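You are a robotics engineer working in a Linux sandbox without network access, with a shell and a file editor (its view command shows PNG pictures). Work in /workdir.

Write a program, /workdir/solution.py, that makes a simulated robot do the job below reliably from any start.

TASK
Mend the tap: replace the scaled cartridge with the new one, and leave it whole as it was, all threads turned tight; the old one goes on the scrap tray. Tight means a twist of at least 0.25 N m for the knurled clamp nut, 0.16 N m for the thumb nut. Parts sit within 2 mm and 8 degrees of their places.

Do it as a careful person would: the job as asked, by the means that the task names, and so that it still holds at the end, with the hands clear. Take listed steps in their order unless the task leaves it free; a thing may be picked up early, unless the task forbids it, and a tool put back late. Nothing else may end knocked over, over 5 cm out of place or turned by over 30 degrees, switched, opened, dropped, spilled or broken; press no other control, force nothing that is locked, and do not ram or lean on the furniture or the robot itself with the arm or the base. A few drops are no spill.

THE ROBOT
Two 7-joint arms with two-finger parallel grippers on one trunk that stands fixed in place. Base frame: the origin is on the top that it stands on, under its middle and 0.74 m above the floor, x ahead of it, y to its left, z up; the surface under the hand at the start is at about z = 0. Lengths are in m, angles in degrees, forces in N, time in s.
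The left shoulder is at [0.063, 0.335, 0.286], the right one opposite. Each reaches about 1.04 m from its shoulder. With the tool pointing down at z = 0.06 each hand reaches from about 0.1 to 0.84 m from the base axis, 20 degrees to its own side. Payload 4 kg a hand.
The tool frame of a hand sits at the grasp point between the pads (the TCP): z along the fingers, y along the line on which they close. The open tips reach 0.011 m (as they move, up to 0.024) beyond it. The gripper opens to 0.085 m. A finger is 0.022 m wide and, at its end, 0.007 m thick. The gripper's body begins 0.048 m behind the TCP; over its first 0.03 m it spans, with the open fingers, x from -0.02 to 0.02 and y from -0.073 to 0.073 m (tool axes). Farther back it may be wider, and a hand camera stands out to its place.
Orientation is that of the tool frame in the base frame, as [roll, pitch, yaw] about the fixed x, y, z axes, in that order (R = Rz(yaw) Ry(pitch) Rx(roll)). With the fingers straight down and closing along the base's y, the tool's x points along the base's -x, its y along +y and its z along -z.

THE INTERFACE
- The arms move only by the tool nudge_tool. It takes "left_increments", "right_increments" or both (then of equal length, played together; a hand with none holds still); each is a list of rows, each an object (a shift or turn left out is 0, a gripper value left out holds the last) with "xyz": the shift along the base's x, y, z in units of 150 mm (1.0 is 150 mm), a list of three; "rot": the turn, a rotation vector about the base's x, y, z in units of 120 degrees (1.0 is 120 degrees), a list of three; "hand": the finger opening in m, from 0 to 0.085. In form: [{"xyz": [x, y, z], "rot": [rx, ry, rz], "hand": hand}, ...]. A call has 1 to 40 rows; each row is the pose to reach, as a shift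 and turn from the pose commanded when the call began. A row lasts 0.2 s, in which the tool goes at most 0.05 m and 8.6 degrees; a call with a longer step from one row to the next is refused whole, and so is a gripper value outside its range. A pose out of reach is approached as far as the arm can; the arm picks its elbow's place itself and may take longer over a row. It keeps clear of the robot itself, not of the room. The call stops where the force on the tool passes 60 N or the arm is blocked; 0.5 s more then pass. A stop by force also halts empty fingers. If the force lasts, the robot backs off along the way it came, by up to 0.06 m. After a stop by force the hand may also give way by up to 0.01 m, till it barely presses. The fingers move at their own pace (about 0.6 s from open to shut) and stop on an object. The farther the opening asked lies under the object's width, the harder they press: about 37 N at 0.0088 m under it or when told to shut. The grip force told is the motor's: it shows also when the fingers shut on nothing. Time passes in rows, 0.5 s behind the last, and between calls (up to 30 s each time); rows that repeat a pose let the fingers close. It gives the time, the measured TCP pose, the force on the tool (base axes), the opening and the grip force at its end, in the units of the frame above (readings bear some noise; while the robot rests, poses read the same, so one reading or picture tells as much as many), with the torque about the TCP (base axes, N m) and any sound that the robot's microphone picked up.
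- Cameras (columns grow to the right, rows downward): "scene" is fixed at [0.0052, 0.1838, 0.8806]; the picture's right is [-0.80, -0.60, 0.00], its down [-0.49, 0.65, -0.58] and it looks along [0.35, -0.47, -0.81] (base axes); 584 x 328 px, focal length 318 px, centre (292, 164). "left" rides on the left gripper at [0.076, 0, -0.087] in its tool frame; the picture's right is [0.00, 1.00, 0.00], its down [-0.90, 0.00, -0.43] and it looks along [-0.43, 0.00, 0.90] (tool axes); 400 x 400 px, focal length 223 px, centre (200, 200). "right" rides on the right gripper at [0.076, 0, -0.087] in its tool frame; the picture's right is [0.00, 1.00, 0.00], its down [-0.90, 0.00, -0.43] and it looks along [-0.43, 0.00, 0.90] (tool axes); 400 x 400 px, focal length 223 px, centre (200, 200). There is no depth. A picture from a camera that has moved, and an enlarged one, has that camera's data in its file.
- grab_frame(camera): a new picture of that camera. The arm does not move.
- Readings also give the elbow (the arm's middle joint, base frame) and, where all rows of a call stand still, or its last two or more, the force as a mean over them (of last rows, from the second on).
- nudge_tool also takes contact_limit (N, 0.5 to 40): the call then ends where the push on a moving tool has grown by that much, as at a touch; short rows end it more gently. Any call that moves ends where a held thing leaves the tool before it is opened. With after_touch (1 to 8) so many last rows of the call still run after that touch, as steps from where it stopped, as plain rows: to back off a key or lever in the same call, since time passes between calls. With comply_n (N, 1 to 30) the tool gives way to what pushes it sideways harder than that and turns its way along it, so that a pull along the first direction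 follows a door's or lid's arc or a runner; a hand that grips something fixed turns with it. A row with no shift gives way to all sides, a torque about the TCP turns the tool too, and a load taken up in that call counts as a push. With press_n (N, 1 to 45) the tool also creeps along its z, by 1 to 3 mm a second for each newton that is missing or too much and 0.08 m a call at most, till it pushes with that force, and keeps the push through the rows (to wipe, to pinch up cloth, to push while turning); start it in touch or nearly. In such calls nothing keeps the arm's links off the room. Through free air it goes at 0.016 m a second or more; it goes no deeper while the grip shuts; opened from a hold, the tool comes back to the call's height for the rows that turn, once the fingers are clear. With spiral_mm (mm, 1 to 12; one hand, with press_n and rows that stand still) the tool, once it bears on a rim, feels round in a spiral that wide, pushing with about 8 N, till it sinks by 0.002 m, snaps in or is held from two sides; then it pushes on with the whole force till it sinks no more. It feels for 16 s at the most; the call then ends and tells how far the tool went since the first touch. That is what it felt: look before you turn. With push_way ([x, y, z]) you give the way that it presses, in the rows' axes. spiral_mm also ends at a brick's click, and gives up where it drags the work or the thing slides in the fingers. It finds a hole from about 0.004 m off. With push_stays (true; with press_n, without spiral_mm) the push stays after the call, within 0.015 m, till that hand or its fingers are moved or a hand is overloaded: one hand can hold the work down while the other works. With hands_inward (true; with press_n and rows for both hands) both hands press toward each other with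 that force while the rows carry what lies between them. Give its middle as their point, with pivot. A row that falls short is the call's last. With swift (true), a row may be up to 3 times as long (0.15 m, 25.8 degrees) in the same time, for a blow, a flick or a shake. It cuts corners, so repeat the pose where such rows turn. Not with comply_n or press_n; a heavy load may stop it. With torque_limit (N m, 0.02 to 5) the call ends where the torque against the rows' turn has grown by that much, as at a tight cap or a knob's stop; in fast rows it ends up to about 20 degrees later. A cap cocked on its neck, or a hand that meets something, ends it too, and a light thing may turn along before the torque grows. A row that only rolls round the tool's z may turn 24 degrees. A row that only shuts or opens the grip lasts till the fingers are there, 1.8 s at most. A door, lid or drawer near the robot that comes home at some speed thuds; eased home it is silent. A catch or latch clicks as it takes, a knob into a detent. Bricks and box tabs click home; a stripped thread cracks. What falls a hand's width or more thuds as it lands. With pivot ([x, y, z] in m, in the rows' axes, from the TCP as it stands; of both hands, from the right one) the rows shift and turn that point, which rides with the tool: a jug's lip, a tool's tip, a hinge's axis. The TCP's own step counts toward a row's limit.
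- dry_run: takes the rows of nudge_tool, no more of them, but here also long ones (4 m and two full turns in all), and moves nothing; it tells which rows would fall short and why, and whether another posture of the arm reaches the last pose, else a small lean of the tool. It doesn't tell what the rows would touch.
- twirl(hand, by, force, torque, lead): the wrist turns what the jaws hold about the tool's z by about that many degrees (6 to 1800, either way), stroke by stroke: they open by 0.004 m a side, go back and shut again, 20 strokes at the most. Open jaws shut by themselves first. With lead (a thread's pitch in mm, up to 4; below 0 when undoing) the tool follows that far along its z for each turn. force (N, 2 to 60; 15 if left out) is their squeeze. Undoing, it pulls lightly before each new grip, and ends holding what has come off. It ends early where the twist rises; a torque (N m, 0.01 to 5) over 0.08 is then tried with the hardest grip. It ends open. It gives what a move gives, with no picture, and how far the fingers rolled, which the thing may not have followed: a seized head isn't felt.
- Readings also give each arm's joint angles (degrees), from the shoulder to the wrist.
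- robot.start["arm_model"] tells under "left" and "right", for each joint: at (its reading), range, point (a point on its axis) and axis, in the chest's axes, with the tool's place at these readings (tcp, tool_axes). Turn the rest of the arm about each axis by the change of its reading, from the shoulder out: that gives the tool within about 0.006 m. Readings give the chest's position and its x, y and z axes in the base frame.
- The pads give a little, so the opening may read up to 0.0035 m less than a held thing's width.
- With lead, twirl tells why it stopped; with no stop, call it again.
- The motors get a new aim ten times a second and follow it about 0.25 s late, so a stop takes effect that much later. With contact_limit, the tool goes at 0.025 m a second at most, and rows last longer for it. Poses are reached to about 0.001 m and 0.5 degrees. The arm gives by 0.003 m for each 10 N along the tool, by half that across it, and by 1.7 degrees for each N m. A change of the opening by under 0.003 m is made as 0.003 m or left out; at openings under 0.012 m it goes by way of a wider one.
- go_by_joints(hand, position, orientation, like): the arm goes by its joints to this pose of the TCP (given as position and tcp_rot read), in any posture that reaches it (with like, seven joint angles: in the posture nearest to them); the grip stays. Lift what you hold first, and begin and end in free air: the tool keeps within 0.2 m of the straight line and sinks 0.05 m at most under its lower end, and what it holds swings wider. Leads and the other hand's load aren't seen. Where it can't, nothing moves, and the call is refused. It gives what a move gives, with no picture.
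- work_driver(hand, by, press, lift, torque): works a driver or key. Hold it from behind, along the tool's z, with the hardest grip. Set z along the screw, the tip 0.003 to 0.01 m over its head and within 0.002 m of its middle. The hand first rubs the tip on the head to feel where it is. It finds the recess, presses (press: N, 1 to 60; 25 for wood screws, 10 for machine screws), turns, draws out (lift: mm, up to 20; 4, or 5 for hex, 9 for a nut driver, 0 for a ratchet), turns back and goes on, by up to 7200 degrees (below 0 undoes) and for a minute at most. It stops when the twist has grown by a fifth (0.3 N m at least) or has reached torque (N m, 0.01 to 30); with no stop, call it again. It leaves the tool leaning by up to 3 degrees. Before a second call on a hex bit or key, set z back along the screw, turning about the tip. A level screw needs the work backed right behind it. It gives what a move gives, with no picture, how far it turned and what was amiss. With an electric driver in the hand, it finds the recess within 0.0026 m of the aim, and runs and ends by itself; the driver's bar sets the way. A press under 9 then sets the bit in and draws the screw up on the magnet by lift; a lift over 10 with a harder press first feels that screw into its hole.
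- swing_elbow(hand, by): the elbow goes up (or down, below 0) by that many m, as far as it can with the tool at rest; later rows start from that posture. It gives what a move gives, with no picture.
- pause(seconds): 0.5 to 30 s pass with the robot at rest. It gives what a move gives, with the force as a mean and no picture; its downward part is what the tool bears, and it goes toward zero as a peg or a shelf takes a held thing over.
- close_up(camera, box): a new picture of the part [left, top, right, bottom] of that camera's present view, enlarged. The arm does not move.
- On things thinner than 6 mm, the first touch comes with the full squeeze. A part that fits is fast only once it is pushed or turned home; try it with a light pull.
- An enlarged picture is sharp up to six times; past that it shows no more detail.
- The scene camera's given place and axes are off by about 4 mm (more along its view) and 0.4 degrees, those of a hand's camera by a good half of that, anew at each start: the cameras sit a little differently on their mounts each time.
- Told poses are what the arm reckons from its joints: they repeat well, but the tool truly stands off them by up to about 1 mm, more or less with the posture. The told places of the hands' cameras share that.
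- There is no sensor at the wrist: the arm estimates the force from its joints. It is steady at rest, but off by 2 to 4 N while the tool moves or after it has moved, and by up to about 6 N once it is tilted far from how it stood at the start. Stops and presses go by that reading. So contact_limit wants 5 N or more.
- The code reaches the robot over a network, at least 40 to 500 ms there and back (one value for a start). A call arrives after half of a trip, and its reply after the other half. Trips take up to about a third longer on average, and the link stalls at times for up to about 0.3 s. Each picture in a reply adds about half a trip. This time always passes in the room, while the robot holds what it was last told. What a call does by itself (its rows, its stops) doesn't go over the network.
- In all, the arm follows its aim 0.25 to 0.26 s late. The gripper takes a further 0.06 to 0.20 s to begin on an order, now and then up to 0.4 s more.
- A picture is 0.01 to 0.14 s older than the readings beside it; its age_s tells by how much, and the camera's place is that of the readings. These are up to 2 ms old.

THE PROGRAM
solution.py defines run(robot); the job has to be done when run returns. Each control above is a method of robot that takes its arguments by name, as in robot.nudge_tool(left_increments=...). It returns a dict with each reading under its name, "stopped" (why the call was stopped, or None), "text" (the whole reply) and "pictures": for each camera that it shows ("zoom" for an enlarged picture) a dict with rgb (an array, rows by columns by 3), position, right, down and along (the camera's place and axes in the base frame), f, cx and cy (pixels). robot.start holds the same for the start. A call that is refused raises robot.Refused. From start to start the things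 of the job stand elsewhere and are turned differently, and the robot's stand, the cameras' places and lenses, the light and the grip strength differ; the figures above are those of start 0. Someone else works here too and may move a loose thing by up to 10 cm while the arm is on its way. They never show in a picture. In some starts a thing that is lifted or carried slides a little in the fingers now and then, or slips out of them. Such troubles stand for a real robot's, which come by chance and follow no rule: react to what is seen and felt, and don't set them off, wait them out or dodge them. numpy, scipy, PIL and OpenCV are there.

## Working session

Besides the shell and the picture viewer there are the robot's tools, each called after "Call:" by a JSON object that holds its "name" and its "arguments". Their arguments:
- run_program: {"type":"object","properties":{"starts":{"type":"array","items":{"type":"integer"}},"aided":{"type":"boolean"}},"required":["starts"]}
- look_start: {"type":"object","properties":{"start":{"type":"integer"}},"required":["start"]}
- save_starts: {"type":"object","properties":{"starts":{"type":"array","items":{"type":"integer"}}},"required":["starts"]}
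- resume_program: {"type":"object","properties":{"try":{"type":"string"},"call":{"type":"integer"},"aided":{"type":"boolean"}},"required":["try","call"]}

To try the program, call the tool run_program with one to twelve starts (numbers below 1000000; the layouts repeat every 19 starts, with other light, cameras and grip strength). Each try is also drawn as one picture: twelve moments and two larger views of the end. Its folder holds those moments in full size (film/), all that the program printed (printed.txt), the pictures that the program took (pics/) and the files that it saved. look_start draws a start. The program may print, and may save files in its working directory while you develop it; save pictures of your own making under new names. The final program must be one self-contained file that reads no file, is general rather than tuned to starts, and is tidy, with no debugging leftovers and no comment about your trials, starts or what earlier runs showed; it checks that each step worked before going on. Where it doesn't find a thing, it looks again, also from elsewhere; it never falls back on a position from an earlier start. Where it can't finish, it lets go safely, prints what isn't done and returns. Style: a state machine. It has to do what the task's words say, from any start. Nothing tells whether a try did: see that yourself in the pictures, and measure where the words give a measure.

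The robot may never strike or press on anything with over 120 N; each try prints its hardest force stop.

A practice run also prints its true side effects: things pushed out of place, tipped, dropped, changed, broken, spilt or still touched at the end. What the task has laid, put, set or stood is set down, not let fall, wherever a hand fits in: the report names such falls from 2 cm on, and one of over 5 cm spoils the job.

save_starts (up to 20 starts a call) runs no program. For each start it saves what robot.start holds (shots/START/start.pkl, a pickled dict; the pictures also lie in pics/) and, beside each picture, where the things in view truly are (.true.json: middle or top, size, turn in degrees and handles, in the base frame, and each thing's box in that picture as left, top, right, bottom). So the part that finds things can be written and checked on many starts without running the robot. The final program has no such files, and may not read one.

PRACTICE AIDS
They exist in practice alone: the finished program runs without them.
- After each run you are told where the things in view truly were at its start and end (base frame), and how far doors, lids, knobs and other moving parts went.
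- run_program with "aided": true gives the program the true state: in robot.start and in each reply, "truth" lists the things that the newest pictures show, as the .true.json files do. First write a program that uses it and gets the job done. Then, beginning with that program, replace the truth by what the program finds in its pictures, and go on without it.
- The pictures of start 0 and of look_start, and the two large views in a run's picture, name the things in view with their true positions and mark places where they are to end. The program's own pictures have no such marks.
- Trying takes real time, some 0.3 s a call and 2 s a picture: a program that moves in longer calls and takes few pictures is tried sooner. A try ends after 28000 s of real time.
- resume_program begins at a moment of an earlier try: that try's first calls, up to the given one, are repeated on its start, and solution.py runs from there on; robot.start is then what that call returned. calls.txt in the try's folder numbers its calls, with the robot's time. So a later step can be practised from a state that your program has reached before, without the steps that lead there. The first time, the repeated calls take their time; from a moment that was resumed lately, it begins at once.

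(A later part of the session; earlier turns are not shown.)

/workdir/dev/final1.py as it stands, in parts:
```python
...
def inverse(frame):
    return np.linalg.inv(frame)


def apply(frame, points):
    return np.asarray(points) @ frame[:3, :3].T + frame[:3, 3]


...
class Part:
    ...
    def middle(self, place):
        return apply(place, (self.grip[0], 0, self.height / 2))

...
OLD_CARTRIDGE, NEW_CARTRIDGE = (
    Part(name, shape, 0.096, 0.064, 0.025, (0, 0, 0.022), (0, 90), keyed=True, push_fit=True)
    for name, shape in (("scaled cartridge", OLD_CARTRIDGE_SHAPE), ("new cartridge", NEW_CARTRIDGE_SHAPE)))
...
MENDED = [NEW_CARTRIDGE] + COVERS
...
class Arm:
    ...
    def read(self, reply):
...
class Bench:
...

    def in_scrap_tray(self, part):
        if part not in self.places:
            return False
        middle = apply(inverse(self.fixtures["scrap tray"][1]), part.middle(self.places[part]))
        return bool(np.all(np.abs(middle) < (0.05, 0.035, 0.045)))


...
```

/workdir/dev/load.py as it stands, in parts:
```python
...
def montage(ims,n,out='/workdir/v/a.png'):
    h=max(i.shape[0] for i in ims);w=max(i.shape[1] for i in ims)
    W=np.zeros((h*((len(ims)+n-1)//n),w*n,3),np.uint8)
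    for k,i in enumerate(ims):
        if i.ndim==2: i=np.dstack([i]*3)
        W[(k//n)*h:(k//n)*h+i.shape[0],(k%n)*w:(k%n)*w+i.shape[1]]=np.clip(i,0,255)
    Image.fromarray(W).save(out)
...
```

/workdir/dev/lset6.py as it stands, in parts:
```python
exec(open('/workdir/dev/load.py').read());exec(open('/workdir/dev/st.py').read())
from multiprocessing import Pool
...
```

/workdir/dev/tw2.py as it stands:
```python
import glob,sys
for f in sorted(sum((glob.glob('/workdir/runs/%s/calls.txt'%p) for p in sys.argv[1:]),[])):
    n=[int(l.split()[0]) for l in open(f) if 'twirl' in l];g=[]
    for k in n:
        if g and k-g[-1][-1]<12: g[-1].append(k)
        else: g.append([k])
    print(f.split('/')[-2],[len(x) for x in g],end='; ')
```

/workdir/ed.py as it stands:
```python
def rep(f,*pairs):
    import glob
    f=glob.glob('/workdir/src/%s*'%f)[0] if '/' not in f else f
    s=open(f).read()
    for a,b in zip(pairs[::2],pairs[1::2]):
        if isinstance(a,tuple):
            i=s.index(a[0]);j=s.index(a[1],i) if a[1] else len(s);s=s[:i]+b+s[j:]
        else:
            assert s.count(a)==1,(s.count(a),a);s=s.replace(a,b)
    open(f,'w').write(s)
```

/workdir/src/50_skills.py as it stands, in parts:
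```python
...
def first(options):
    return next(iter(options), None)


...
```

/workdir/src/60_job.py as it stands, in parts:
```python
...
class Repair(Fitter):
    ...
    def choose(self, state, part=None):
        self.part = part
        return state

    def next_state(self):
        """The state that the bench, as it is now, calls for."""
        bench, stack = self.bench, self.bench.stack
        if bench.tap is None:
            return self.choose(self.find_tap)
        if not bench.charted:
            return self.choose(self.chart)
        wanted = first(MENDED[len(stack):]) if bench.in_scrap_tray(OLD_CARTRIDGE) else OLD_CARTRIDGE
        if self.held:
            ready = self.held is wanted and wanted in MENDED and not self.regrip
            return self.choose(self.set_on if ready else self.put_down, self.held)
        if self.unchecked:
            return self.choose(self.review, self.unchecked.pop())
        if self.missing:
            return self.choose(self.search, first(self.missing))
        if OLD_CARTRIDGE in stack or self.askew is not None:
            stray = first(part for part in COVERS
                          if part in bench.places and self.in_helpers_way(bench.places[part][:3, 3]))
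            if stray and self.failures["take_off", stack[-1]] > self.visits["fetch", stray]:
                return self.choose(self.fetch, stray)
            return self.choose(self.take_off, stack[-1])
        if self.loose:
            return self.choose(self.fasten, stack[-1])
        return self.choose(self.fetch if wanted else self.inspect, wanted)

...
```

Call:
{"name": "run_program", "arguments": {"starts": [424,425,426,427,428,429,430,5018,70131,123456,654321,999001], "aided": false}}

```text
start 424: the program ran to its end; ended at 1105 s after 537 calls; force stops 0; side effects: none; picture: runs/055_start424/film.png
truly, at the start (base frame, m): new cartridge middle [0.244, -0.027, 0.036], turned -96.0 degrees; tap lever middle [0.221, -0.19, 0.149], turned -90.0 degrees; dome cover middle [0.258, -0.19, 0.12], turned -90.0 degrees; thumb nut middle [0.258, -0.19, 0.159], turned -90.0 degrees; scrap tray middle [0.213, -0.444, 0.014], turned 9.0 degrees; mixer tap leaflet middle [0.502, -0.239, 0.133], turned -81.0 degrees; yellow whale t-shirt middle [0.554, -0.597, 0.033], its own corners (two of the hem, then the upper outer ends) [[0.643, -0.562, 0.013], [0.56, -0.557, 0.002], [0.477, -0.529, 0.004], [0.59, -0.689, 0.001]], the middle of its top edge [0.473, -0.635, 0.006], 21% lying open; spare mixer tap middle [0.241, -0.19, 0.058], turned -90.0 degrees; blue spares tray middle [0.248, -0.007, 0.006], turned -96.0 degrees; folded blue t-shirt middle [0.544, 0.194, 0.03], turned 91.0 degrees
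truly, at the end (base frame, m): tap lever middle [0.221, -0.189, 0.149], turned -91.0 degrees; dome cover middle [0.258, -0.19, 0.12], turned 102.0 degrees; thumb nut middle [0.258, -0.19, 0.159], turned -39.0 degrees; scaled cartridge middle [0.213, -0.444, 0.036], turned -116.0 degrees; scrap tray middle [0.213, -0.444, 0.014], turned 9.0 degrees
fetch (thumb nut): the fingers did not close on it
The tap is mended.

start 425: the program ran to its end; ended at 925 s after 494 calls; force stops 0; side effects: none; picture: runs/055_start425/film.png
truly, at the start (base frame, m): new cartridge middle [0.232, 0.368, 0.036], turned -98.0 degrees; tap lever middle [0.22, 0.21, 0.149], turned -90.0 degrees; dome cover middle [0.258, 0.21, 0.12], turned -90.0 degrees; thumb nut middle [0.258, 0.21, 0.159], turned -90.0 degrees; scrap tray middle [0.187, -0.004, 0.014], turned 171.0 degrees; mixer tap leaflet middle [0.565, 0.18, 0.133], turned -87.0 degrees; folded blue t-shirt middle [0.544, 0.594, 0.03], turned 91.0 degrees; folded grey t-shirt middle [0.548, 0.601, 0.01], turned 89.0 degrees; blue spares tray middle [0.237, 0.388, 0.006], turned -98.0 degrees; yellow whale t-shirt middle [0.554, -0.197, 0.033], its own corners (two of the hem, then the upper outer ends) [[0.642, -0.162, 0.013], [0.56, -0.157, 0.002], [0.477, -0.129, 0.004], [0.589, -0.289, 0.001]], the middle of its top edge [0.473, -0.235, 0.006], 21% lying open; spare mixer tap middle [0.24, 0.21, 0.058], turned -90.0 degrees
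truly, at the end (base frame, m): new cartridge middle [0.257, 0.21, 0.128], turned -89.0 degrees; tap lever middle [0.221, 0.209, 0.149], turned -89.0 degrees; dome cover middle [0.258, 0.21, 0.12], turned 161.0 degrees; thumb nut middle [0.258, 0.21, 0.159], turned 167.0 degrees; scaled cartridge middle [0.19, -0.003, 0.036], turned 126.0 degrees; scrap tray middle [0.187, -0.004, 0.014], turned 171.0 degrees; blue spares tray middle [0.237, 0.388, 0.006], turned -98.0 degrees
The tap is mended.

start 426: the program ran to its end; ended at 961 s after 526 calls; force stops 0; side effects: none; picture: runs/055_start426/film.png
truly, at the start (base frame, m): new cartridge middle [0.183, 0.017, 0.036], turned -92.0 degrees; tap lever middle [0.171, -0.14, 0.149], turned -90.0 degrees; dome cover middle [0.208, -0.14, 0.12], turned -90.0 degrees; thumb nut middle [0.208, -0.14, 0.159], turned -90.0 degrees; scrap tray middle [0.193, -0.36, 0.014], turned 72.0 degrees; mixer tap leaflet middle [0.491, -0.192, 0.133], turned -96.0 degrees; yellow whale t-shirt middle [0.504, -0.547, 0.033], its own corners (two of the hem, then the upper outer ends) [[0.593, -0.512, 0.013], [0.51, -0.507, 0.002], [0.427, -0.479, 0.004], [0.54, -0.639, 0.001]], the middle of its top edge [0.423, -0.585, 0.006], 21% lying open; folded blue t-shirt middle [0.494, 0.244, 0.03], turned 91.0 degrees; folded grey t-shirt middle [0.498, 0.252, 0.01], turned 89.0 degrees
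truly, at the end (base frame, m): tap lever middle [0.171, -0.139, 0.149], turned -91.0 degrees; dome cover middle [0.209, -0.139, 0.12], turned 83.0 degrees; thumb nut middle [0.209, -0.139, 0.159], turned 172.0 degrees; scaled cartridge middle [0.202, -0.338, 0.036], turned 45.0 degrees; scrap tray middle [0.193, -0.36, 0.014], turned 72.0 degrees
fetch (clamp nut): the hand met something on its way down
The tap is mended.

start 427: the program ran to its end; ended at 1265 s after 574 calls; force stops 0; side effects: none; picture: runs/055_start427/film.png
truly, at the start (base frame, m): new cartridge middle [0.247, 0.058, 0.036], turned -87.0 degrees; tap lever middle [0.22, -0.09, 0.149], turned -90.0 degrees; dome cover middle [0.258, -0.09, 0.12], turned -90.0 degrees; thumb nut middle [0.258, -0.09, 0.159], turned -90.0 degrees; scrap tray middle [0.199, -0.277, 0.014], turned 126.0 degrees; mixer tap leaflet middle [0.564, -0.096, 0.133], turned -91.0 degrees; yellow whale t-shirt middle [0.554, -0.497, 0.033], its own corners (two of the hem, then the upper outer ends) [[0.642, -0.462, 0.013], [0.56, -0.457, 0.002], [0.477, -0.429, 0.004], [0.589, -0.589, 0.001]], the middle of its top edge [0.473, -0.535, 0.006], 21% lying open
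truly, at the end (base frame, m): tap lever middle [0.222, -0.09, 0.149], turned -89.0 degrees; dome cover middle [0.259, -0.089, 0.12], turned 96.0 degrees; thumb nut middle [0.259, -0.089, 0.159], turned 61.0 degrees; scaled cartridge middle [0.201, -0.275, 0.036], turned 119.0 degrees; scrap tray middle [0.199, -0.277, 0.014], turned 126.0 degrees
put_down (lever): it slipped out of the fingers
The tap is mended.

start 428: the program ran to its end; ended at 965 s after 494 calls; force stops 0; side effects: none; picture: runs/055_start428/film.png
truly, at the start (base frame, m): new cartridge middle [0.221, 0.058, 0.036], turned -89.0 degrees; tap lever middle [0.22, -0.09, 0.149], turned -90.0 degrees; dome cover middle [0.258, -0.09, 0.12], turned -90.0 degrees; thumb nut middle [0.258, -0.09, 0.159], turned -90.0 degrees; scrap tray middle [0.261, -0.284, 0.014], turned -87.0 degrees; mixer tap leaflet middle [0.511, -0.103, 0.133], turned -81.0 degrees; yellow whale t-shirt middle [0.554, -0.497, 0.033], its own corners (two of the hem, then the upper outer ends) [[0.642, -0.462, 0.013], [0.56, -0.457, 0.002], [0.477, -0.429, 0.004], [0.589, -0.589, 0.001]], the middle of its top edge [0.473, -0.535, 0.006], 21% lying open; spare mixer tap middle [0.24, -0.09, 0.058], turned -90.0 degrees; blue spares tray middle [0.222, 0.078, 0.006], turned -89.0 degrees
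truly, at the end (base frame, m): tap lever middle [0.221, -0.089, 0.149], turned -90.0 degrees; dome cover middle [0.258, -0.089, 0.12], turned 95.0 degrees; thumb nut middle [0.258, -0.089, 0.159], turned 60.0 degrees; scaled cartridge middle [0.262, -0.283, 0.036], turned 104.0 degrees; scrap tray middle [0.261, -0.284, 0.014], turned -87.0 degrees
The tap is mended.

start 429: the program ran to its end; ended at 1114 s after 532 calls; force stops 0; side effects: none; picture: runs/055_start429/film.png
truly, at the start (base frame, m): new cartridge middle [0.218, -0.03, 0.036], turned -90.0 degrees; tap lever middle [0.221, -0.19, 0.149], turned -90.0 degrees; dome cover middle [0.258, -0.19, 0.12], turned -90.0 degrees; thumb nut middle [0.258, -0.19, 0.159], turned -90.0 degrees; scrap tray middle [0.201, -0.442, 0.014], turned -39.0 degrees; mixer tap leaflet middle [0.521, -0.176, 0.133], turned -106.0 degrees; yellow whale t-shirt middle [0.554, -0.597, 0.033], its own corners (two of the hem, then the upper outer ends) [[0.643, -0.562, 0.013], [0.56, -0.557, 0.002], [0.477, -0.529, 0.004], [0.59, -0.689, 0.001]], the middle of its top edge [0.473, -0.635, 0.006], 21% lying open; folded blue t-shirt middle [0.544, 0.194, 0.03], turned 91.0 degrees
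truly, at the end (base frame, m): tap lever middle [0.221, -0.187, 0.149], turned -90.0 degrees; dome cover middle [0.258, -0.187, 0.12], turned 97.0 degrees; thumb nut middle [0.258, -0.187, 0.159], turned 68.0 degrees; scaled cartridge middle [0.2, -0.441, 0.036], turned -159.0 degrees; scrap tray middle [0.201, -0.442, 0.014], turned -39.0 degrees
take_off (dome cover): it slipped out of the fingers
The tap is mended.

start 430: the program ran to its end; ended at 1103 s after 497 calls; force stops 0; side effects: none; picture: runs/055_start430/film.png
truly, at the start (base frame, m): new cartridge middle [0.188, 0.022, 0.036], turned -83.0 degrees; tap lever middle [0.17, -0.14, 0.149], turned -90.0 degrees; dome cover middle [0.208, -0.14, 0.12], turned -90.0 degrees; thumb nut middle [0.208, -0.14, 0.159], turned -90.0 degrees; scrap tray middle [0.208, -0.353, 0.014], turned 126.0 degrees; mixer tap leaflet middle [0.51, -0.129, 0.133], turned -95.0 degrees; yellow whale t-shirt middle [0.504, -0.547, 0.033], its own corners (two of the hem, then the upper outer ends) [[0.592, -0.512, 0.013], [0.51, -0.507, 0.002], [0.427, -0.479, 0.004], [0.539, -0.639, 0.001]], the middle of its top edge [0.423, -0.585, 0.006], 21% lying open; folded blue t-shirt middle [0.494, 0.244, 0.03], turned 91.0 degrees; folded grey t-shirt middle [0.498, 0.251, 0.01], turned 89.0 degrees
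truly, at the end (base frame, m): tap lever middle [0.171, -0.14, 0.149], turned -91.0 degrees; dome cover middle [0.208, -0.14, 0.12], turned 87.0 degrees; thumb nut middle [0.208, -0.14, 0.159], turned 171.0 degrees; scaled cartridge middle [0.207, -0.353, 0.036], turned -155.0 degrees; scrap tray middle [0.208, -0.353, 0.014], turned 126.0 degrees
The tap is mended.

start 5018: the program ran to its end; ended at 1643 s after 752 calls; force stops 0; side effects: none; picture: runs/055_start5018/film.png
truly, at the start (base frame, m): new cartridge middle [0.419, 0.3, 0.036], turned -136.0 degrees; tap lever middle [0.304, 0.205, 0.149], turned -135.0 degrees; dome cover middle [0.331, 0.178, 0.12], turned -135.0 degrees; thumb nut middle [0.331, 0.178, 0.159], turned -135.0 degrees; scrap tray middle [0.161, 0.115, 0.014], turned -86.0 degrees; mixer tap leaflet middle [0.499, -0.013, 0.133], turned -136.0 degrees; spare mixer tap middle [0.319, 0.191, 0.058], turned -135.0 degrees; blue spares tray middle [0.434, 0.313, 0.006], turned -136.0 degrees
truly, at the end (base frame, m): new cartridge middle [0.33, 0.179, 0.128], turned -136.0 degrees; tap lever middle [0.305, 0.205, 0.149], turned -136.0 degrees; dome cover middle [0.331, 0.178, 0.12], turned 132.0 degrees; thumb nut middle [0.331, 0.178, 0.159], turned -65.0 degrees; scaled cartridge middle [0.121, 0.169, 0.036], turned 47.0 degrees; scrap tray middle [0.119, 0.168, 0.014], turned -85.0 degrees
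put_down (thumb nut): it slipped out of the fingers
put_down (thumb nut): it slipped out of the fingers
search (thumb nut): it was not found
The tap is mended.

start 70131: the program ran to its end; ended at 839 s after 451 calls; force stops 0; side effects: none; picture: runs/055_start70131/film.png
truly, at the start (base frame, m): new cartridge middle [0.419, 0.3, 0.036], turned -136.0 degrees; tap lever middle [0.304, 0.205, 0.149], turned -135.0 degrees; dome cover middle [0.331, 0.178, 0.12], turned -135.0 degrees; thumb nut middle [0.331, 0.178, 0.159], turned -135.0 degrees; scrap tray middle [0.161, 0.115, 0.014], turned -86.0 degrees; mixer tap leaflet middle [0.499, -0.013, 0.133], turned -136.0 degrees; spare mixer tap middle [0.319, 0.191, 0.058], turned -135.0 degrees; blue spares tray middle [0.434, 0.313, 0.006], turned -136.0 degrees
truly, at the end (base frame, m): new cartridge middle [0.419, 0.3, 0.036], turned -136.0 degrees; tap lever middle [0.166, 0.102, 0.024], turned 67.0 degrees; knurled clamp nut middle [0.254, -0.015, 0.013], turned -138.0 degrees; dome cover middle [0.204, -0.05, 0.018], turned 86.0 degrees; thumb nut middle [0.285, 0.02, 0.007], turned 101.0 degrees; scaled cartridge middle [0.245, 0.414, 0.032], turned 54.0 degrees; scrap tray middle [0.156, 0.115, 0.014], turned -87.0 degrees
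put_down (lever): it slipped out of the fingers
put_down (scaled cartridge): it touched down too early
put_down (scaled cartridge): it touched down too early
chart: it slipped out of the fingers
put_down (scaled cartridge): it touched down too early
put_down (scaled cartridge): it touched down too early
put_down (scaled cartridge): it touched down too early
Not done: bring the scaled cartridge to the scrap tray; fit the new cartridge; fit the clamp nut; fit the dome cover; fit the lever; fit the thumb nut

start 123456: the program ran to its end; ended at 1097 s after 524 calls; force stops 0; side effects: none; picture: runs/055_start123456/film.png
truly, at the start (base frame, m): new cartridge middle [0.224, 0.074, 0.036], turned -85.0 degrees; tap lever middle [0.221, -0.09, 0.149], turned -90.0 degrees; dome cover middle [0.258, -0.09, 0.12], turned -90.0 degrees; thumb nut middle [0.258, -0.09, 0.159], turned -90.0 degrees; scrap tray middle [0.266, -0.301, 0.014], turned 65.0 degrees; mixer tap leaflet middle [0.514, -0.173, 0.133], turned -82.0 degrees; spare mixer tap middle [0.241, -0.09, 0.058], turned -90.0 degrees
truly, at the end (base frame, m): tap lever middle [0.222, -0.088, 0.149], turned -92.0 degrees; dome cover middle [0.259, -0.089, 0.12], turned 117.0 degrees; thumb nut middle [0.259, -0.089, 0.159], turned 177.0 degrees; scaled cartridge middle [0.269, -0.302, 0.036], turned 64.0 degrees; scrap tray middle [0.266, -0.301, 0.014], turned 65.0 degrees
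The tap is mended.

start 654321: the program ran to its end; ended at 941 s after 499 calls; force stops 0; side effects: none; picture: runs/055_start654321/film.png
truly, at the start (base frame, m): new cartridge middle [0.271, 0.014, 0.036], turned -99.0 degrees; tap lever middle [0.271, -0.14, 0.149], turned -90.0 degrees; dome cover middle [0.308, -0.14, 0.12], turned -90.0 degrees; thumb nut middle [0.308, -0.14, 0.159], turned -90.0 degrees; scrap tray middle [0.214, -0.397, 0.014], turned 178.0 degrees; mixer tap leaflet middle [0.61, -0.122, 0.133], turned -94.0 degrees; spare mixer tap middle [0.291, -0.14, 0.058], turned -90.0 degrees; blue spares tray middle [0.276, 0.034, 0.006], turned -99.0 degrees; folded blue t-shirt middle [0.594, 0.244, 0.03], turned 91.0 degrees; folded grey t-shirt middle [0.598, 0.252, 0.01], turned 89.0 degrees
truly, at the end (base frame, m): tap lever middle [0.272, -0.141, 0.149], turned -87.0 degrees; thumb nut middle [0.309, -0.139, 0.159], turned -162.0 degrees; scaled cartridge middle [0.214, -0.379, 0.036], turned -146.0 degrees; scrap tray middle [0.214, -0.397, 0.014], turned 178.0 degrees
The tap is mended.

start 999001: the program ran to its end; ended at 941 s after 510 calls; force stops 0; side effects: none; picture: runs/055_start999001/film.png
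truly, at the start (base frame, m): new cartridge middle [0.266, 0.008, 0.036], turned -88.0 degrees; tap lever middle [0.27, -0.14, 0.149], turned -90.0 degrees; dome cover middle [0.308, -0.14, 0.12], turned -90.0 degrees; thumb nut middle [0.308, -0.14, 0.159], turned -90.0 degrees; scrap tray middle [0.248, -0.362, 0.014], turned -21.0 degrees; mixer tap leaflet middle [0.561, -0.24, 0.133], turned -91.0 degrees; spare mixer tap middle [0.29, -0.14, 0.058], turned -90.0 degrees
truly, at the end (base frame, m): tap lever middle [0.271, -0.139, 0.149], turned -92.0 degrees; dome cover middle [0.308, -0.14, 0.12], turned 86.0 degrees; thumb nut middle [0.308, -0.14, 0.159], turned -162.0 degrees; scaled cartridge middle [0.252, -0.345, 0.036], turned -162.0 degrees; scrap tray middle [0.248, -0.362, 0.014], turned -21.0 degrees
The tap is mended.
```

View /workdir/runs/055_start70131/film.png

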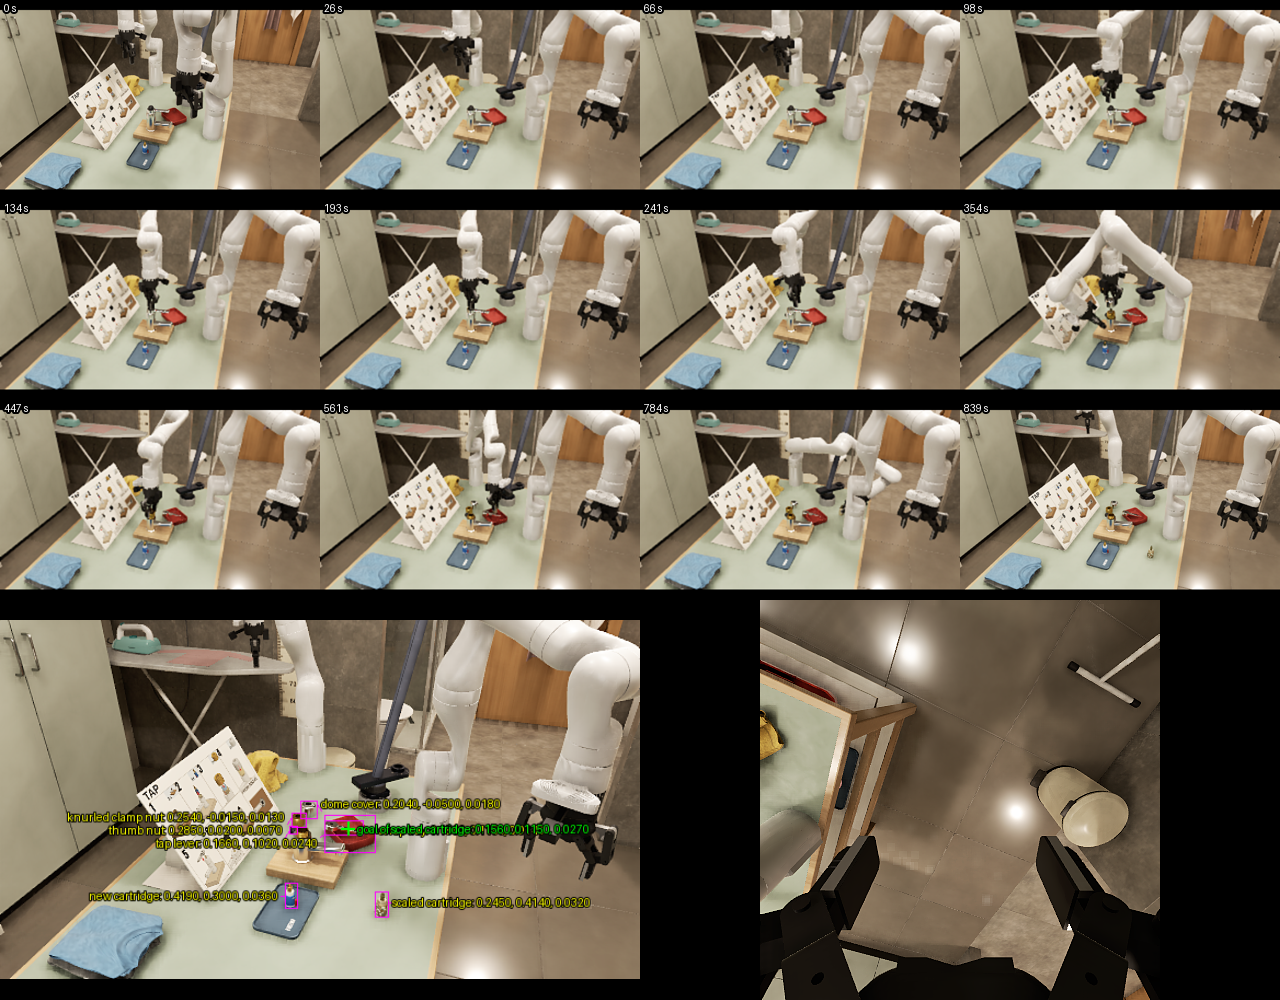

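View /workdir/runs/055_start5018/film.png

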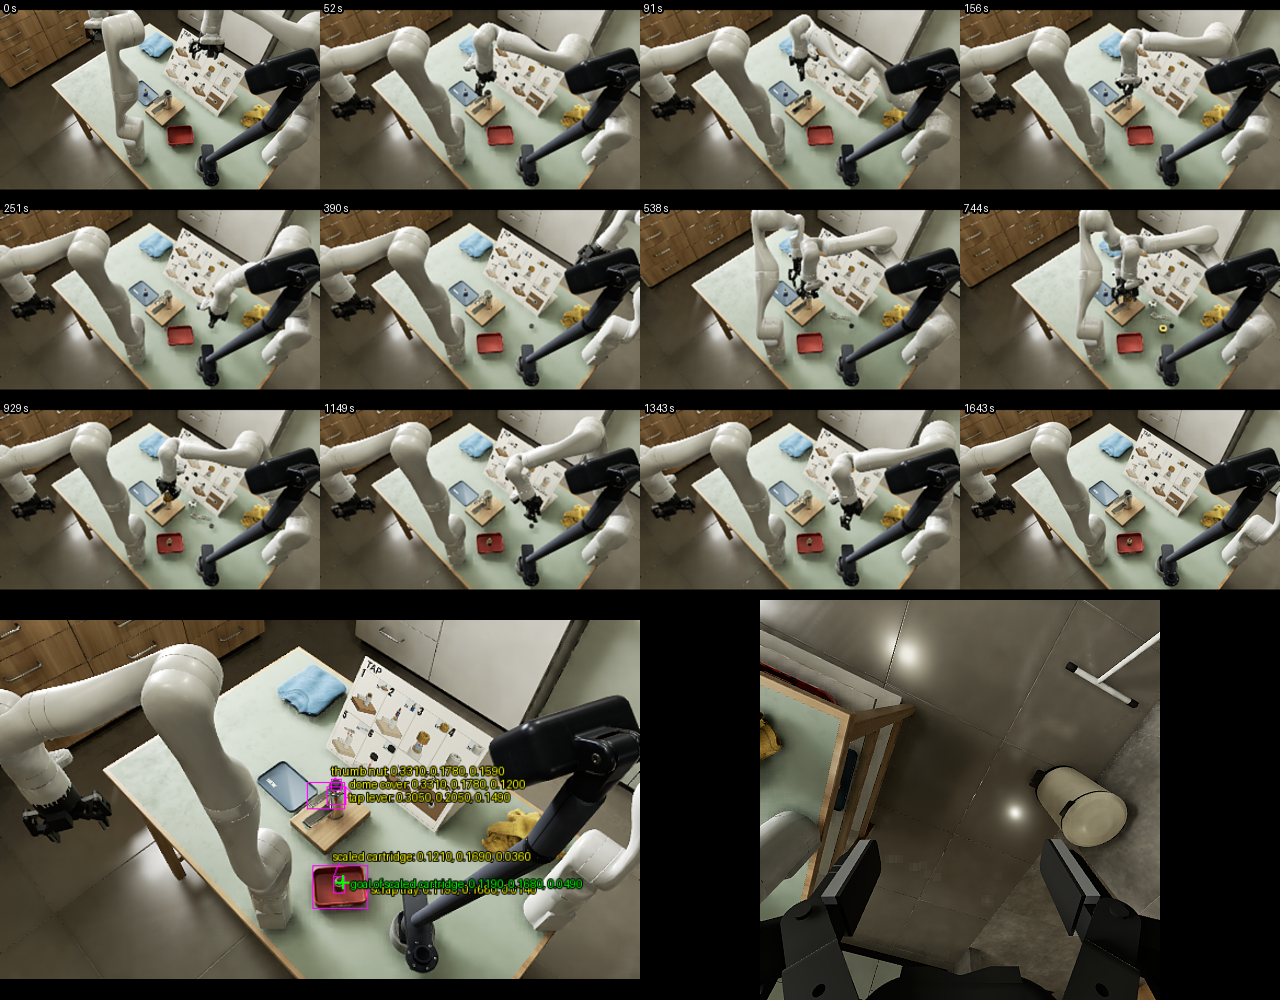

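```bash
cd /workdir; python dev/tw2.py '055_*'; echo; ls runs/055_start70131/pics | tr '\n' ' ' | cut -c1-600; echo; tail -n +255 runs/055_start70131/calls.txt | awk '{printf "%s:%s:%s ", $1,int($2),substr($4,1,2)}'; cat dev/hook.py dev/load.py
```

```text
055_start123456 [3, 4]; 055_start424 [2, 4]; 055_start425 [2, 3]; 055_start426 [3, 3]; 055_start427 [2, 3]; 055_start428 [2, 3]; 055_start429 [2, 3]; 055_start430 [3, 4]; 055_start5018 [3, 3]; 055_start654321 [3, 3]; 055_start70131 []; 055_start999001 [3, 3]; 
000_left.json 000_left.png 000_right.json 000_right.png 000_scene.json 000_scene.png 009_right.json 009_right.png 012_right.json 012_right.png 016_right.json 016_right.png 020_zoom.json 020_zoom.png 024_zoom.json 024_zoom.png 027_zoom.json 027_zoom.png 031_zoom.json 031_zoom.png 034_zoom.json 034_zoom.png 038_zoom.json 038_zoom.png 041_zoom.json 041_zoom.png 045_zoom.json 045_zoom.png 048_zoom.json 048_zoom.png 052_right.json 052_right.png 055_right.json 055_right.png 059_right.json 059_right.png 063_zoom.json 063_zoom.png 067_zoom.json 067_zoom.png 070_zoom.json 070_zoom.png 075_right.json 07

255:505:cl 256:507:dr 257:507:dr 258:508:nu 259:512:nu 260:513:nu 261:516:nu 262:516:dr 263:516:dr 264:521:nu 265:522:sw 266:524:nu 267:526:nu 268:528:nu 269:530:nu 270:532:nu 271:533:nu 272:535:nu 273:535:dr 274:538:nu 275:538:dr 276:542:nu 277:542:cl 278:543:dr 279:543:dr 280:546:nu 281:547:gr 282:547:cl 283:548:dr 284:548:dr 285:550:nu 286:552:nu 287:554:nu 288:554:cl 289:555:dr 290:555:dr 291:557:nu 292:557:gr 293:558:cl 294:559:dr 295:559:dr 296:561:nu 297:563:nu 298:564:nu 299:565:dr 300:570:nu 301:573:nu 302:573:gr 303:573:dr 304:577:nu 305:577:gr 306:577:dr 307:580:nu 308:581:nu 309:581:dr 310:585:nu 311:585:gr 312:585:dr 313:587:nu 314:587:gr 315:588:dr 316:590:nu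 317:590:gr 318:594:dr 319:598:nu 320:598:cl 321:598:dr 322:600:nu 323:600:cl 324:601:dr 325:603:nu 326:603:cl 327:604:dr 328:606:nu 329:606:cl 330:607:dr 331:610:nu 332:610:cl 333:611:dr 334:614:nu 335:614:cl 336:616:dr 337:618:nu 338:618:cl 339:620:dr 340:623:nu 341:623:cl 342:625:dr 343:628:nu 344:629:cl 345:629:dr 346:634:nu 347:634:cl 348:639:dr 349:641:dr 350:641:dr 351:645:nu 352:648:nu 353:649:nu 354:651:nu 355:652:dr 356:657:nu 357:662:nu 358:664:nu 359:669:nu 360:670:nu 361:672:nu 362:675:nu 363:682:go 364:686:go 365:691:go 366:691:dr 367:694:nu 368:694:cl 369:697:dr 370:699:nu 371:699:cl 372:699:dr 373:703:nu 374:703:cl 375:708:dr 376:709:dr 377:714:nu 378:714:cl 379:714:dr 380:715:dr 381:716:nu 382:717:nu 383:718:nu 384:721:nu 385:722:nu 386:723:nu 387:724:cl 388:725:dr 389:725:dr 390:725:dr 391:728:nu 392:728:gr 393:728:cl 394:729:dr 395:730:dr 396:734:nu 397:736:nu 398:739:nu 399:739:cl 400:740:dr 401:740:dr 402:744:nu 403:745:gr 404:745:cl 405:746:dr 406:746:dr 407:751:nu 408:753:nu 409:755:nu 410:755:dr 411:762:nu 412:762:gr 413:763:dr 414:766:nu 415:766:gr 416:767:dr 417:770:nu 418:770:gr 419:774:cl 420:775:dr 421:775:dr 422:783:nu 423:784:gr 424:784:cl 425:785:dr 426:785:dr 427:786:dr 428:786:dr 429:791:nu 430:796:nu 431:801:nu 432:804:nu 433:806:nu 434:808:nu 435:811:nu 436:812:dr 437:812:dr 438:812:dr 439:812:dr 440:819:nu 441:821:nu 442:824:nu 443:825:nu 444:827:nu 445:827:dr 446:834:nu 447:834:dr 448:839:nu 

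# ======== development hooks
import pickle, sys, time, os, traceback
np.set_printoptions(precision=2, suppress=True, linewidth=200)
_L = open('log.txt', 'w'); _N = [0, 0]; _J = []
def _log(*a): print(*a, file=_L, flush=True)
def _d(T): return '%s y%.1f l%.1f' % ((T[:3, 3] / MM).round(1), yaw_of(T), lean_of(T))
def _g(T): return '%s pitch %.1f spin %.1f' % ((T[:3, 3] / MM).round(2), bearing([-T[2, 2], T[0, 2]]), yaw_of(FLIP @ T))
class _Robot:
    def __init__(s, r): s.r = r; s.start = r.start; s.Refused = r.Refused; s.t = 0; s.truth = {}
    def __getattr__(s, n):
        def f(**k):
            try: r = getattr(s.r, n)(**k)
            except s.Refused as e: _log('   REFUSED', n, e); raise
            assert _N[0] < (RESUME[0] + 260 if RESUME else 950), 'cap'
            _N[0] += 1; s.t = r.get('t', s.t)
            for t in r.get('truth') or []: s.truth[t['name']] = t
            h = k.get('hand') or ('left' if 'left_increments' in k else 'right')
            opt = {a: b for a, b in k.items() if 'increments' not in a and a not in ('hand', 'push_way')}
            if n == 'nudge_tool' and 'short' in r['text']:
                i = r['text'].index('short'); _log('  #%d SHORT' % _N[0], np.array(r[h + '_position']) * 1000, r[h + '_joint angles'], r['text'][max(0, i - 60):i + 160].replace('\n', ' '))
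            if n == 'dry_run':
                if 'fall short' in r['text']: _log('   dry', r['text'][:130])
            elif n not in ('grab_frame', 'close_up') and (opt or r['stopped'] or r.get('heard') or len(k.get(h + '_increments', [])) == 1 and k[h + '_increments'][0].get('hand') == 0) and (r.get('heard') or 'unscrew' not in [x.name for x in traceback.extract_stack()] or 'torque_limit' in k):
                ex = {a: b for a, b in r.items() if not a.startswith(('left', 'right', 'chest', 'stopped')) and a not in ('t', 'text', 'stopped', 'pictures', 'truth')}
                _log('  #%d %s %s' % (_N[0], h[0], n[:5]), *opt.items(), np.array(r[h + '_position']) * 1000, 'F', np.array(r[h + '_contact_force']), 'M%.2f' % r[h + '_moment'][2], 'w%.1f' % (r[h + '_opening'] * 1000), r[h + '_elbow'] if 'push_stays' in k or n == 'swing_elbow' else '', (r['stopped'] or '')[:70], str(ex)[:200] if ex else '')
            return r
        return f
_look = Arm.look
def _l(s, *a, **k):
    v = _look(s, *a, **k); _N[1] += 1; v.n = _N[1]
    pickle.dump(dict(rgb=v.rgb.astype(np.uint8), position=v.told[:3, 3], right=v.told[:3, 0], down=v.told[:3, 1], along=v.told[:3, 2], f=v.focal, cx=v.centre[0] + .5, cy=v.centre[1] + .5, p=v.tool[:3, 3], R=v.tool[:3, :3], w=v.opening, corr=s.correction, truth=list(s.robot.truth.values())), open('p%d.pkl' % _N[1], 'wb'))
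    return v
Arm.look = _l
def _wrap(name, show):
    f = globals()[name]
    def g(*a, **k):
        t = time.process_time(); r = f(*a, **k)
        if name in ('fit', 'hunt') and r:
            s, T = r if name == 'fit' else r[0]
            for v in a[0]:
                if s > getattr(v, 'best', -1): v.best = s; np.save('o%d.npy' % v.n, np.r_[[[s, s]], v.project(seen_outline(v, a[1], T)[0])])
        _log('   ', sys._getframe(1).f_code.co_name, name, show(a, r), '%.1fs' % (time.process_time() - t)); return r
    globals()[name] = g
_wrap('fit', lambda a, r: 'p%s %.2f %s' % ([v.n for v in a[0]], r[0], _d(r[1])))
_wrap('hunt', lambda a, r: 'p%s %.2f %s' % ([v.n for v in a[0]], r[0][0], _d(r[0][1])) if r else '-')
_wrap('camera_correction', lambda a, r: 'n%d %s %s dots %s mis %.2f' % (len(a[0]), r[0][:3, 3] / MM, turn_of(r[0]), r[1].mean(0) / MM, r[2] / MM))
_cg = Fitter.check_grip
def _c(s):
    g = s.grip; r = _cg(s); _log('    grip', _g(g), '->', _g(s.grip), r); return r
Fitter.check_grip = _c
_ti = Trouble.__init__
def _t(s, *a):
    Exception.__init__(s, a[0][:90]); j = _J[0]; _log('!! TROUBLE', *a); print('#%d' % _N[0], end=' ')
Trouble.__init__ = _t
_PARTS = {p.name: p for p in COVERS + [OLD_CARTRIDGE, NEW_CARTRIDGE]}
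_SH = {k: v for k, v in list(globals().items()) if k.endswith('_SHAPE')}
class _P(pickle.Pickler):
    def persistent_id(s, o):
        if isinstance(o, Part): return o.name
        if isinstance(o, Shape): return next(k for k, v in _SH.items() if v is o)
        if isinstance(o, _Robot): return 'robot'
        if isinstance(o, Arm): return 'arm:' + o.name
        if isinstance(o, Bench): return 'bench'
def _state(name):
    f = getattr(Repair, name)
    def g(s):
        _J[1:] = [name]
        _log('== #%d t%.0f' % (_N[0], s.arm.robot.t), name, s.part.name if s.part else '')
        _P(open('s%d.pkl' % _N[0], 'wb')).dump((name, {k: v for k, v in s.__dict__.items() if not callable(v) and k != 'troubles'}, s.bench.__dict__, [s.arm.__dict__, s.helper.__dict__]))
        return f(s)
    g.__name__ = name; setattr(Repair, name, g)
for _n in 'find_tap calibrate chart search take_off put_down fetch set_on fasten inspect pull_out drag_out review turn_lever_over recover give_up'.split():
    if hasattr(Repair, _n): _state(_n)
RESUME = None
def run(robot):
    r = _Robot(robot)
    if RESUME:
        import io, base64, zlib
        j = Repair.__new__(Repair); objs = {'robot': r, 'bench': Bench(), 'arm:left': Arm.__new__(Arm), 'arm:right': Arm.__new__(Arm), **_PARTS, **_SH, 'RESTING_ARM_SHAPE': ARM_BASE_SHAPE}
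        u = pickle.Unpickler(io.BytesIO(zlib.decompress(base64.b64decode(RESUME[1])))); u.persistent_load = objs.get
        name, jd, bd, ad = u.load(); _N[0] = RESUME[0]
        for d in ad: d.setdefault('joints', EASY_POSTURE)
        for d in ad: objs['arm:' + d['name']].__dict__.update(d)
        A = Arm; globals()['Arm'] = lambda robot, n: objs['arm:' + n]; j.__init__(r); globals()['Arm'] = A
        j.__dict__.update(jd); fx = j.bench.fixtures; j.bench.__dict__.update(bd); j.bench.fixtures.update(fx); j.bench.fixtures.pop('other arm', None); j.failures.clear(); j.visits.clear()
        j.find_tap = getattr(j, name)
    else:
        j = Repair(r)
    _J[:] = [j]
    if 'setup' in globals(): setup(j)
    try: j.run()
    except Exception: print(traceback.format_exc()[-700:]); _log(traceback.format_exc())
    _log('END cpu %.0f' % time.process_time())
import glob,pickle,sys,json
from PIL import Image
exec(compile(''.join(open(f).read() for f in sorted(glob.glob('/workdir/src/*.py'))),'src','exec'))
np.set_printoptions(precision=4,suppress=True,linewidth=200)
def LV(f,corr=None):
    d=pickle.load(open((glob.glob('/workdir/runs/'+f+'.pkl')+glob.glob('/workdir/runs/'+f.replace('/','*/')+'.pkl'))[0],'rb'))
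    T=np.eye(4);T[:3,:3]=d['R'];T[:3,3]=d['p']
    v=View(d,d.get('corr',np.eye(4)) if corr is None else corr,T,d['w']);v.truth={t['name']:t for t in d.get('truth') or []};return v
def montage(ims,n,out='/workdir/v/a.png'):
    h=max(i.shape[0] for i in ims);w=max(i.shape[1] for i in ims)
    W=np.zeros((h*((len(ims)+n-1)//n),w*n,3),np.uint8)
    for k,i in enumerate(ims):
        if i.ndim==2: i=np.dstack([i]*3)
        W[(k//n)*h:(k//n)*h+i.shape[0],(k%n)*w:(k%n)*w+i.shape[1]]=np.clip(i,0,255)
    Image.fromarray(W).save(out)
def overlay(v,shape,T,z=1.5,text=''):
    im=cv2.resize(v.rgb,None,fx=z,fy=z,interpolation=cv2.INTER_CUBIC).clip(0,255).astype(np.uint8)
    P,N=seen_outline(v,shape,T)
    for u in (v.project(P)+0.5)*z-0.5: cv2.circle(im,(int(round(u[0]*8)),int(round(u[1]*8))),7,(255,0,255),-1,cv2.LINE_AA,3)
    cv2.putText(im,text,(4,16),0,0.5,(0,0,0),3);cv2.putText(im,text,(4,16),0,0.5,(255,255,0),1)
    return im
def desc(T): return '%s yaw %.1f lean %.1f'%((T[:3,3]/MM).round(2),yaw_of(T),lean_of(T))
```

```bash
cd /workdir && ls runs/055_start70131/pics | grep png | tr '\n' ' ' | sed 's/_zoom.png/z/g; s/_right.png/r/g'; cat runs/055_start70131/pics/277_zoom.json; cat > pp.py <<'E'
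import sys,glob
exec(open('/workdir/dev/load.py').read())
a=sys.argv[1:];n=int(a[0]);ims=[]
for x in a[1:]:
    if '_' in x: run=x;continue
    f=glob.glob('/workdir/runs/%s/pics/%03d_*.png'%(run,int(x)))[0]
    im=cv2.resize(np.array(Image.open(f).convert('RGB')),(320,320),interpolation=cv2.INTER_AREA)
    cv2.putText(im,x,(4,16),0,0.5,(0,0,0),3);cv2.putText(im,x,(4,16),0,0.5,(255,255,0),1);ims.append(im)
montage(ims,n)
E
```

```text
000_left.png 000r 000_scene.png 009r 012r 016r 020z 024z 027z 031z 034z 038z 041z 045z 048z 052r 055r 059r 063z 067z 070z 075r 076z 133z 144z 147r 148z 160z 169z 172z 176r 177z 180z 183z 187z 190z 193z 197r 198z 223z 234z 237r 238z 280z 290z 294r 295z 318z 322r 323z 329z 333r 334z 344r 347r 353r 356r 359r 363z 366z 369z 372z 375z 378z 381z 384z 388z 391z 413z 417z 420z 424z 433z 438r 439z 446z 450r 451z 459r 462r 465r 466z 471r 472z cat: runs/055_start70131/pics/277_zoom.json: No such file or directory
```

```bash
cd /workdir && python pp.py 4 055_start70131 160 169 180 183 187 190 193 322 366 369 384 471; cat runs/055_start70131/pics/190_zoom.json
```

```text
{"position": [0.0973, 0.1374, 0.1766], "right": [0.5443, 0.8389, -0.0004], "down": [0.7549, -0.4896, 0.4363], "along": [0.3659, -0.2378, -0.8997], "f": 417.6, "cx": 203.7, "cy": 203.7, "age_s": 0.046}
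```

View /workdir/v/a.png

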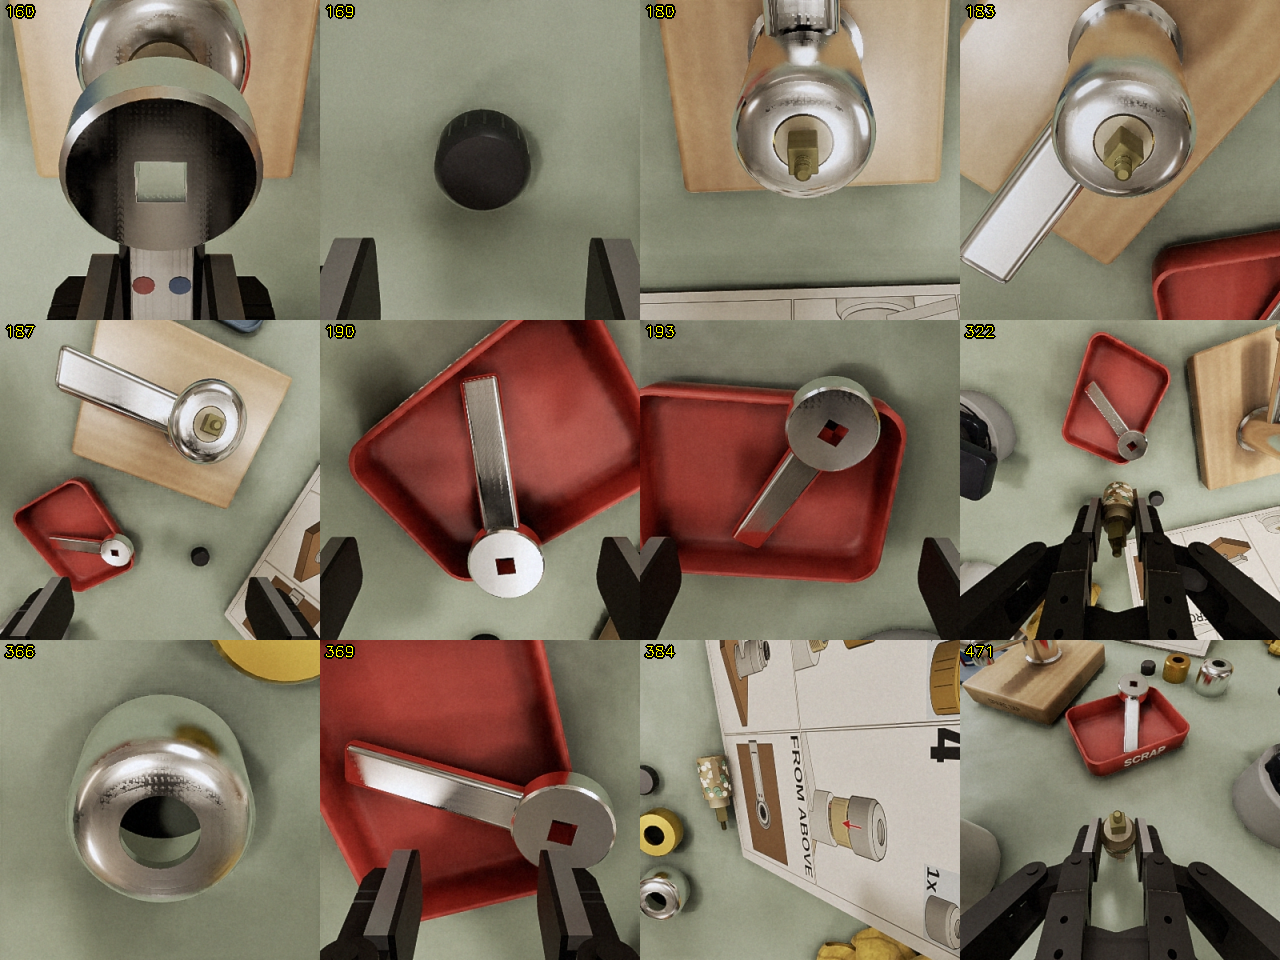

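```bash
cd /workdir && cp -r src dev/src_bak4 && python - <<'E'
from ed import rep
rep('40',('    def in_scrap_tray(self, part):',''),'''    def over_scrap_tray(self, points):
        local = apply(inverse(self.fixtures["scrap tray"][1]), points)
        return np.all(np.abs(local) < (0.05, 0.035, 0.045), axis=-1)

    def in_scrap_tray(self, part):
        return part in self.places and self.over_scrap_tray(part.middle(self.places[part]))

    def scrap_tray_litter(self):
        """The good parts that lie in the scrap tray or reach into it."""
        return [part for part, place in self.places.items()
                if part in MENDED and self.over_scrap_tray(apply(place, part.shape.points)).any()]


''')
rep('60','''        if OLD_CARTRIDGE in stack or self.askew is not None:
''','''        if wanted is OLD_CARTRIDGE and (litter := first(bench.scrap_tray_litter())):
            return self.choose(self.fetch, litter)
        if OLD_CARTRIDGE in stack or self.askew is not None:
''')
E
cat dev/drop2.py; cat dev/st.py; grep -n 'close_up\|grab_frame' runs/055_start70131/calls.txt | cut -d: -f1 | head -36 | tr '\n' ' '; sed -n 138,152p runs/055_start70131/calls.txt | tr '\n' ';'
```

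```text
def setup(j):
    rng = np.random.default_rng(int(np.asarray(j.arm.whole_picture['rgb']).sum()))
    kinds = [('put_down', THUMB_NUT), ('put_down', LEVER), ('put_down', DOME), ('put_down', CLAMP_NUT), ('put_down', OLD_CARTRIDGE),
             ('set_on', NEW_CARTRIDGE), ('set_on', CLAMP_NUT), ('set_on', DOME), ('set_on', LEVER), ('set_on', THUMB_NUT)]
    w = np.array([1, 2, .7, .7, 1.5, 3, .7, .7, 2, 1.5]); todo = [kinds[k] for k in rng.choice(10, 3, False, w / w.sum())]
    _log('PLAN', [(a, b.name) for a, b in todo])
    move = Arm.move
    def m(s, *goals, **k):
        if j.held and s is j.arm and (_J[1], j.held) in todo and s.miss(goals[-1]) > 0.04 and (_J[1] == 'put_down' or goals[-1][2, 3] > 0.15):
            if _J[1] == 'put_down' or rng.random() < 0.6 or s.tool[2, 3] > 0.15:
                todo.remove((_J[1], j.held)); way = s.route(goals, 0.028); n = int(rng.integers(0, len(way)))
                rows = s.rows(way[:n + 3][:40]); rows[s.name + '_increments'][min(n, 39)]['hand'] = j.held.width + 0.012
                s.call('nudge_tool', **rows); _log('DROP', j.held.name, 0, round(way[n][2, 3], 3), _d(way[n] @ FLIP))
                s.least_opening = None; raise Trouble('forced slip')
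        return move(s, *goals, **k)
    Arm.move = m
import io,types
def state(run,n):
    SH={k:v for k,v in globals().items() if k.endswith('_SHAPE')};r=types.SimpleNamespace(Refused=KeyError)
    objs={'robot':r,'bench':Bench(),'arm:left':Arm.__new__(Arm),'arm:right':Arm.__new__(Arm),**{p.name:p for p in COVERS+[OLD_CARTRIDGE,NEW_CARTRIDGE]},**SH,'RESTING_ARM_SHAPE':ARM_BASE_SHAPE}
    u=pickle.Unpickler(open('/workdir/runs/%s/s%d.pkl'%(run,n),'rb'));u.persistent_load=objs.get;name,jd,bd,ad=u.load()
    for d in ad: objs['arm:'+d['name']].__dict__.update(d)
    j=Repair.__new__(Repair);j.vain_grasps=[];j.__dict__.update(jd);j.bench.__dict__.update(bd);j.troubles=(Trouble,);return j
Arm.can_go=lambda *a:True
7 10 13 16 19 22 25 28 31 34 37 40 43 46 49 52 55 58 61 62 107 117 120 121 132 140 143 146 147 150 153 156 159 162 165 166 138 257.5 s dry_run;139 260.9 s nudge_tool;140 261.1 s close_up;141 261.5 s dry_run;142 265.0 s nudge_tool;143 265.2 s close_up;144 265.9 s dry_run;145 268.4 s nudge_tool;146 268.6 s grab_frame;147 269.0 s close_up;148 269.9 s dry_run;149 272.8 s nudge_tool;150 273.0 s close_up;151 273.3 s dry_run;152 278.0 s nudge_tool;
```

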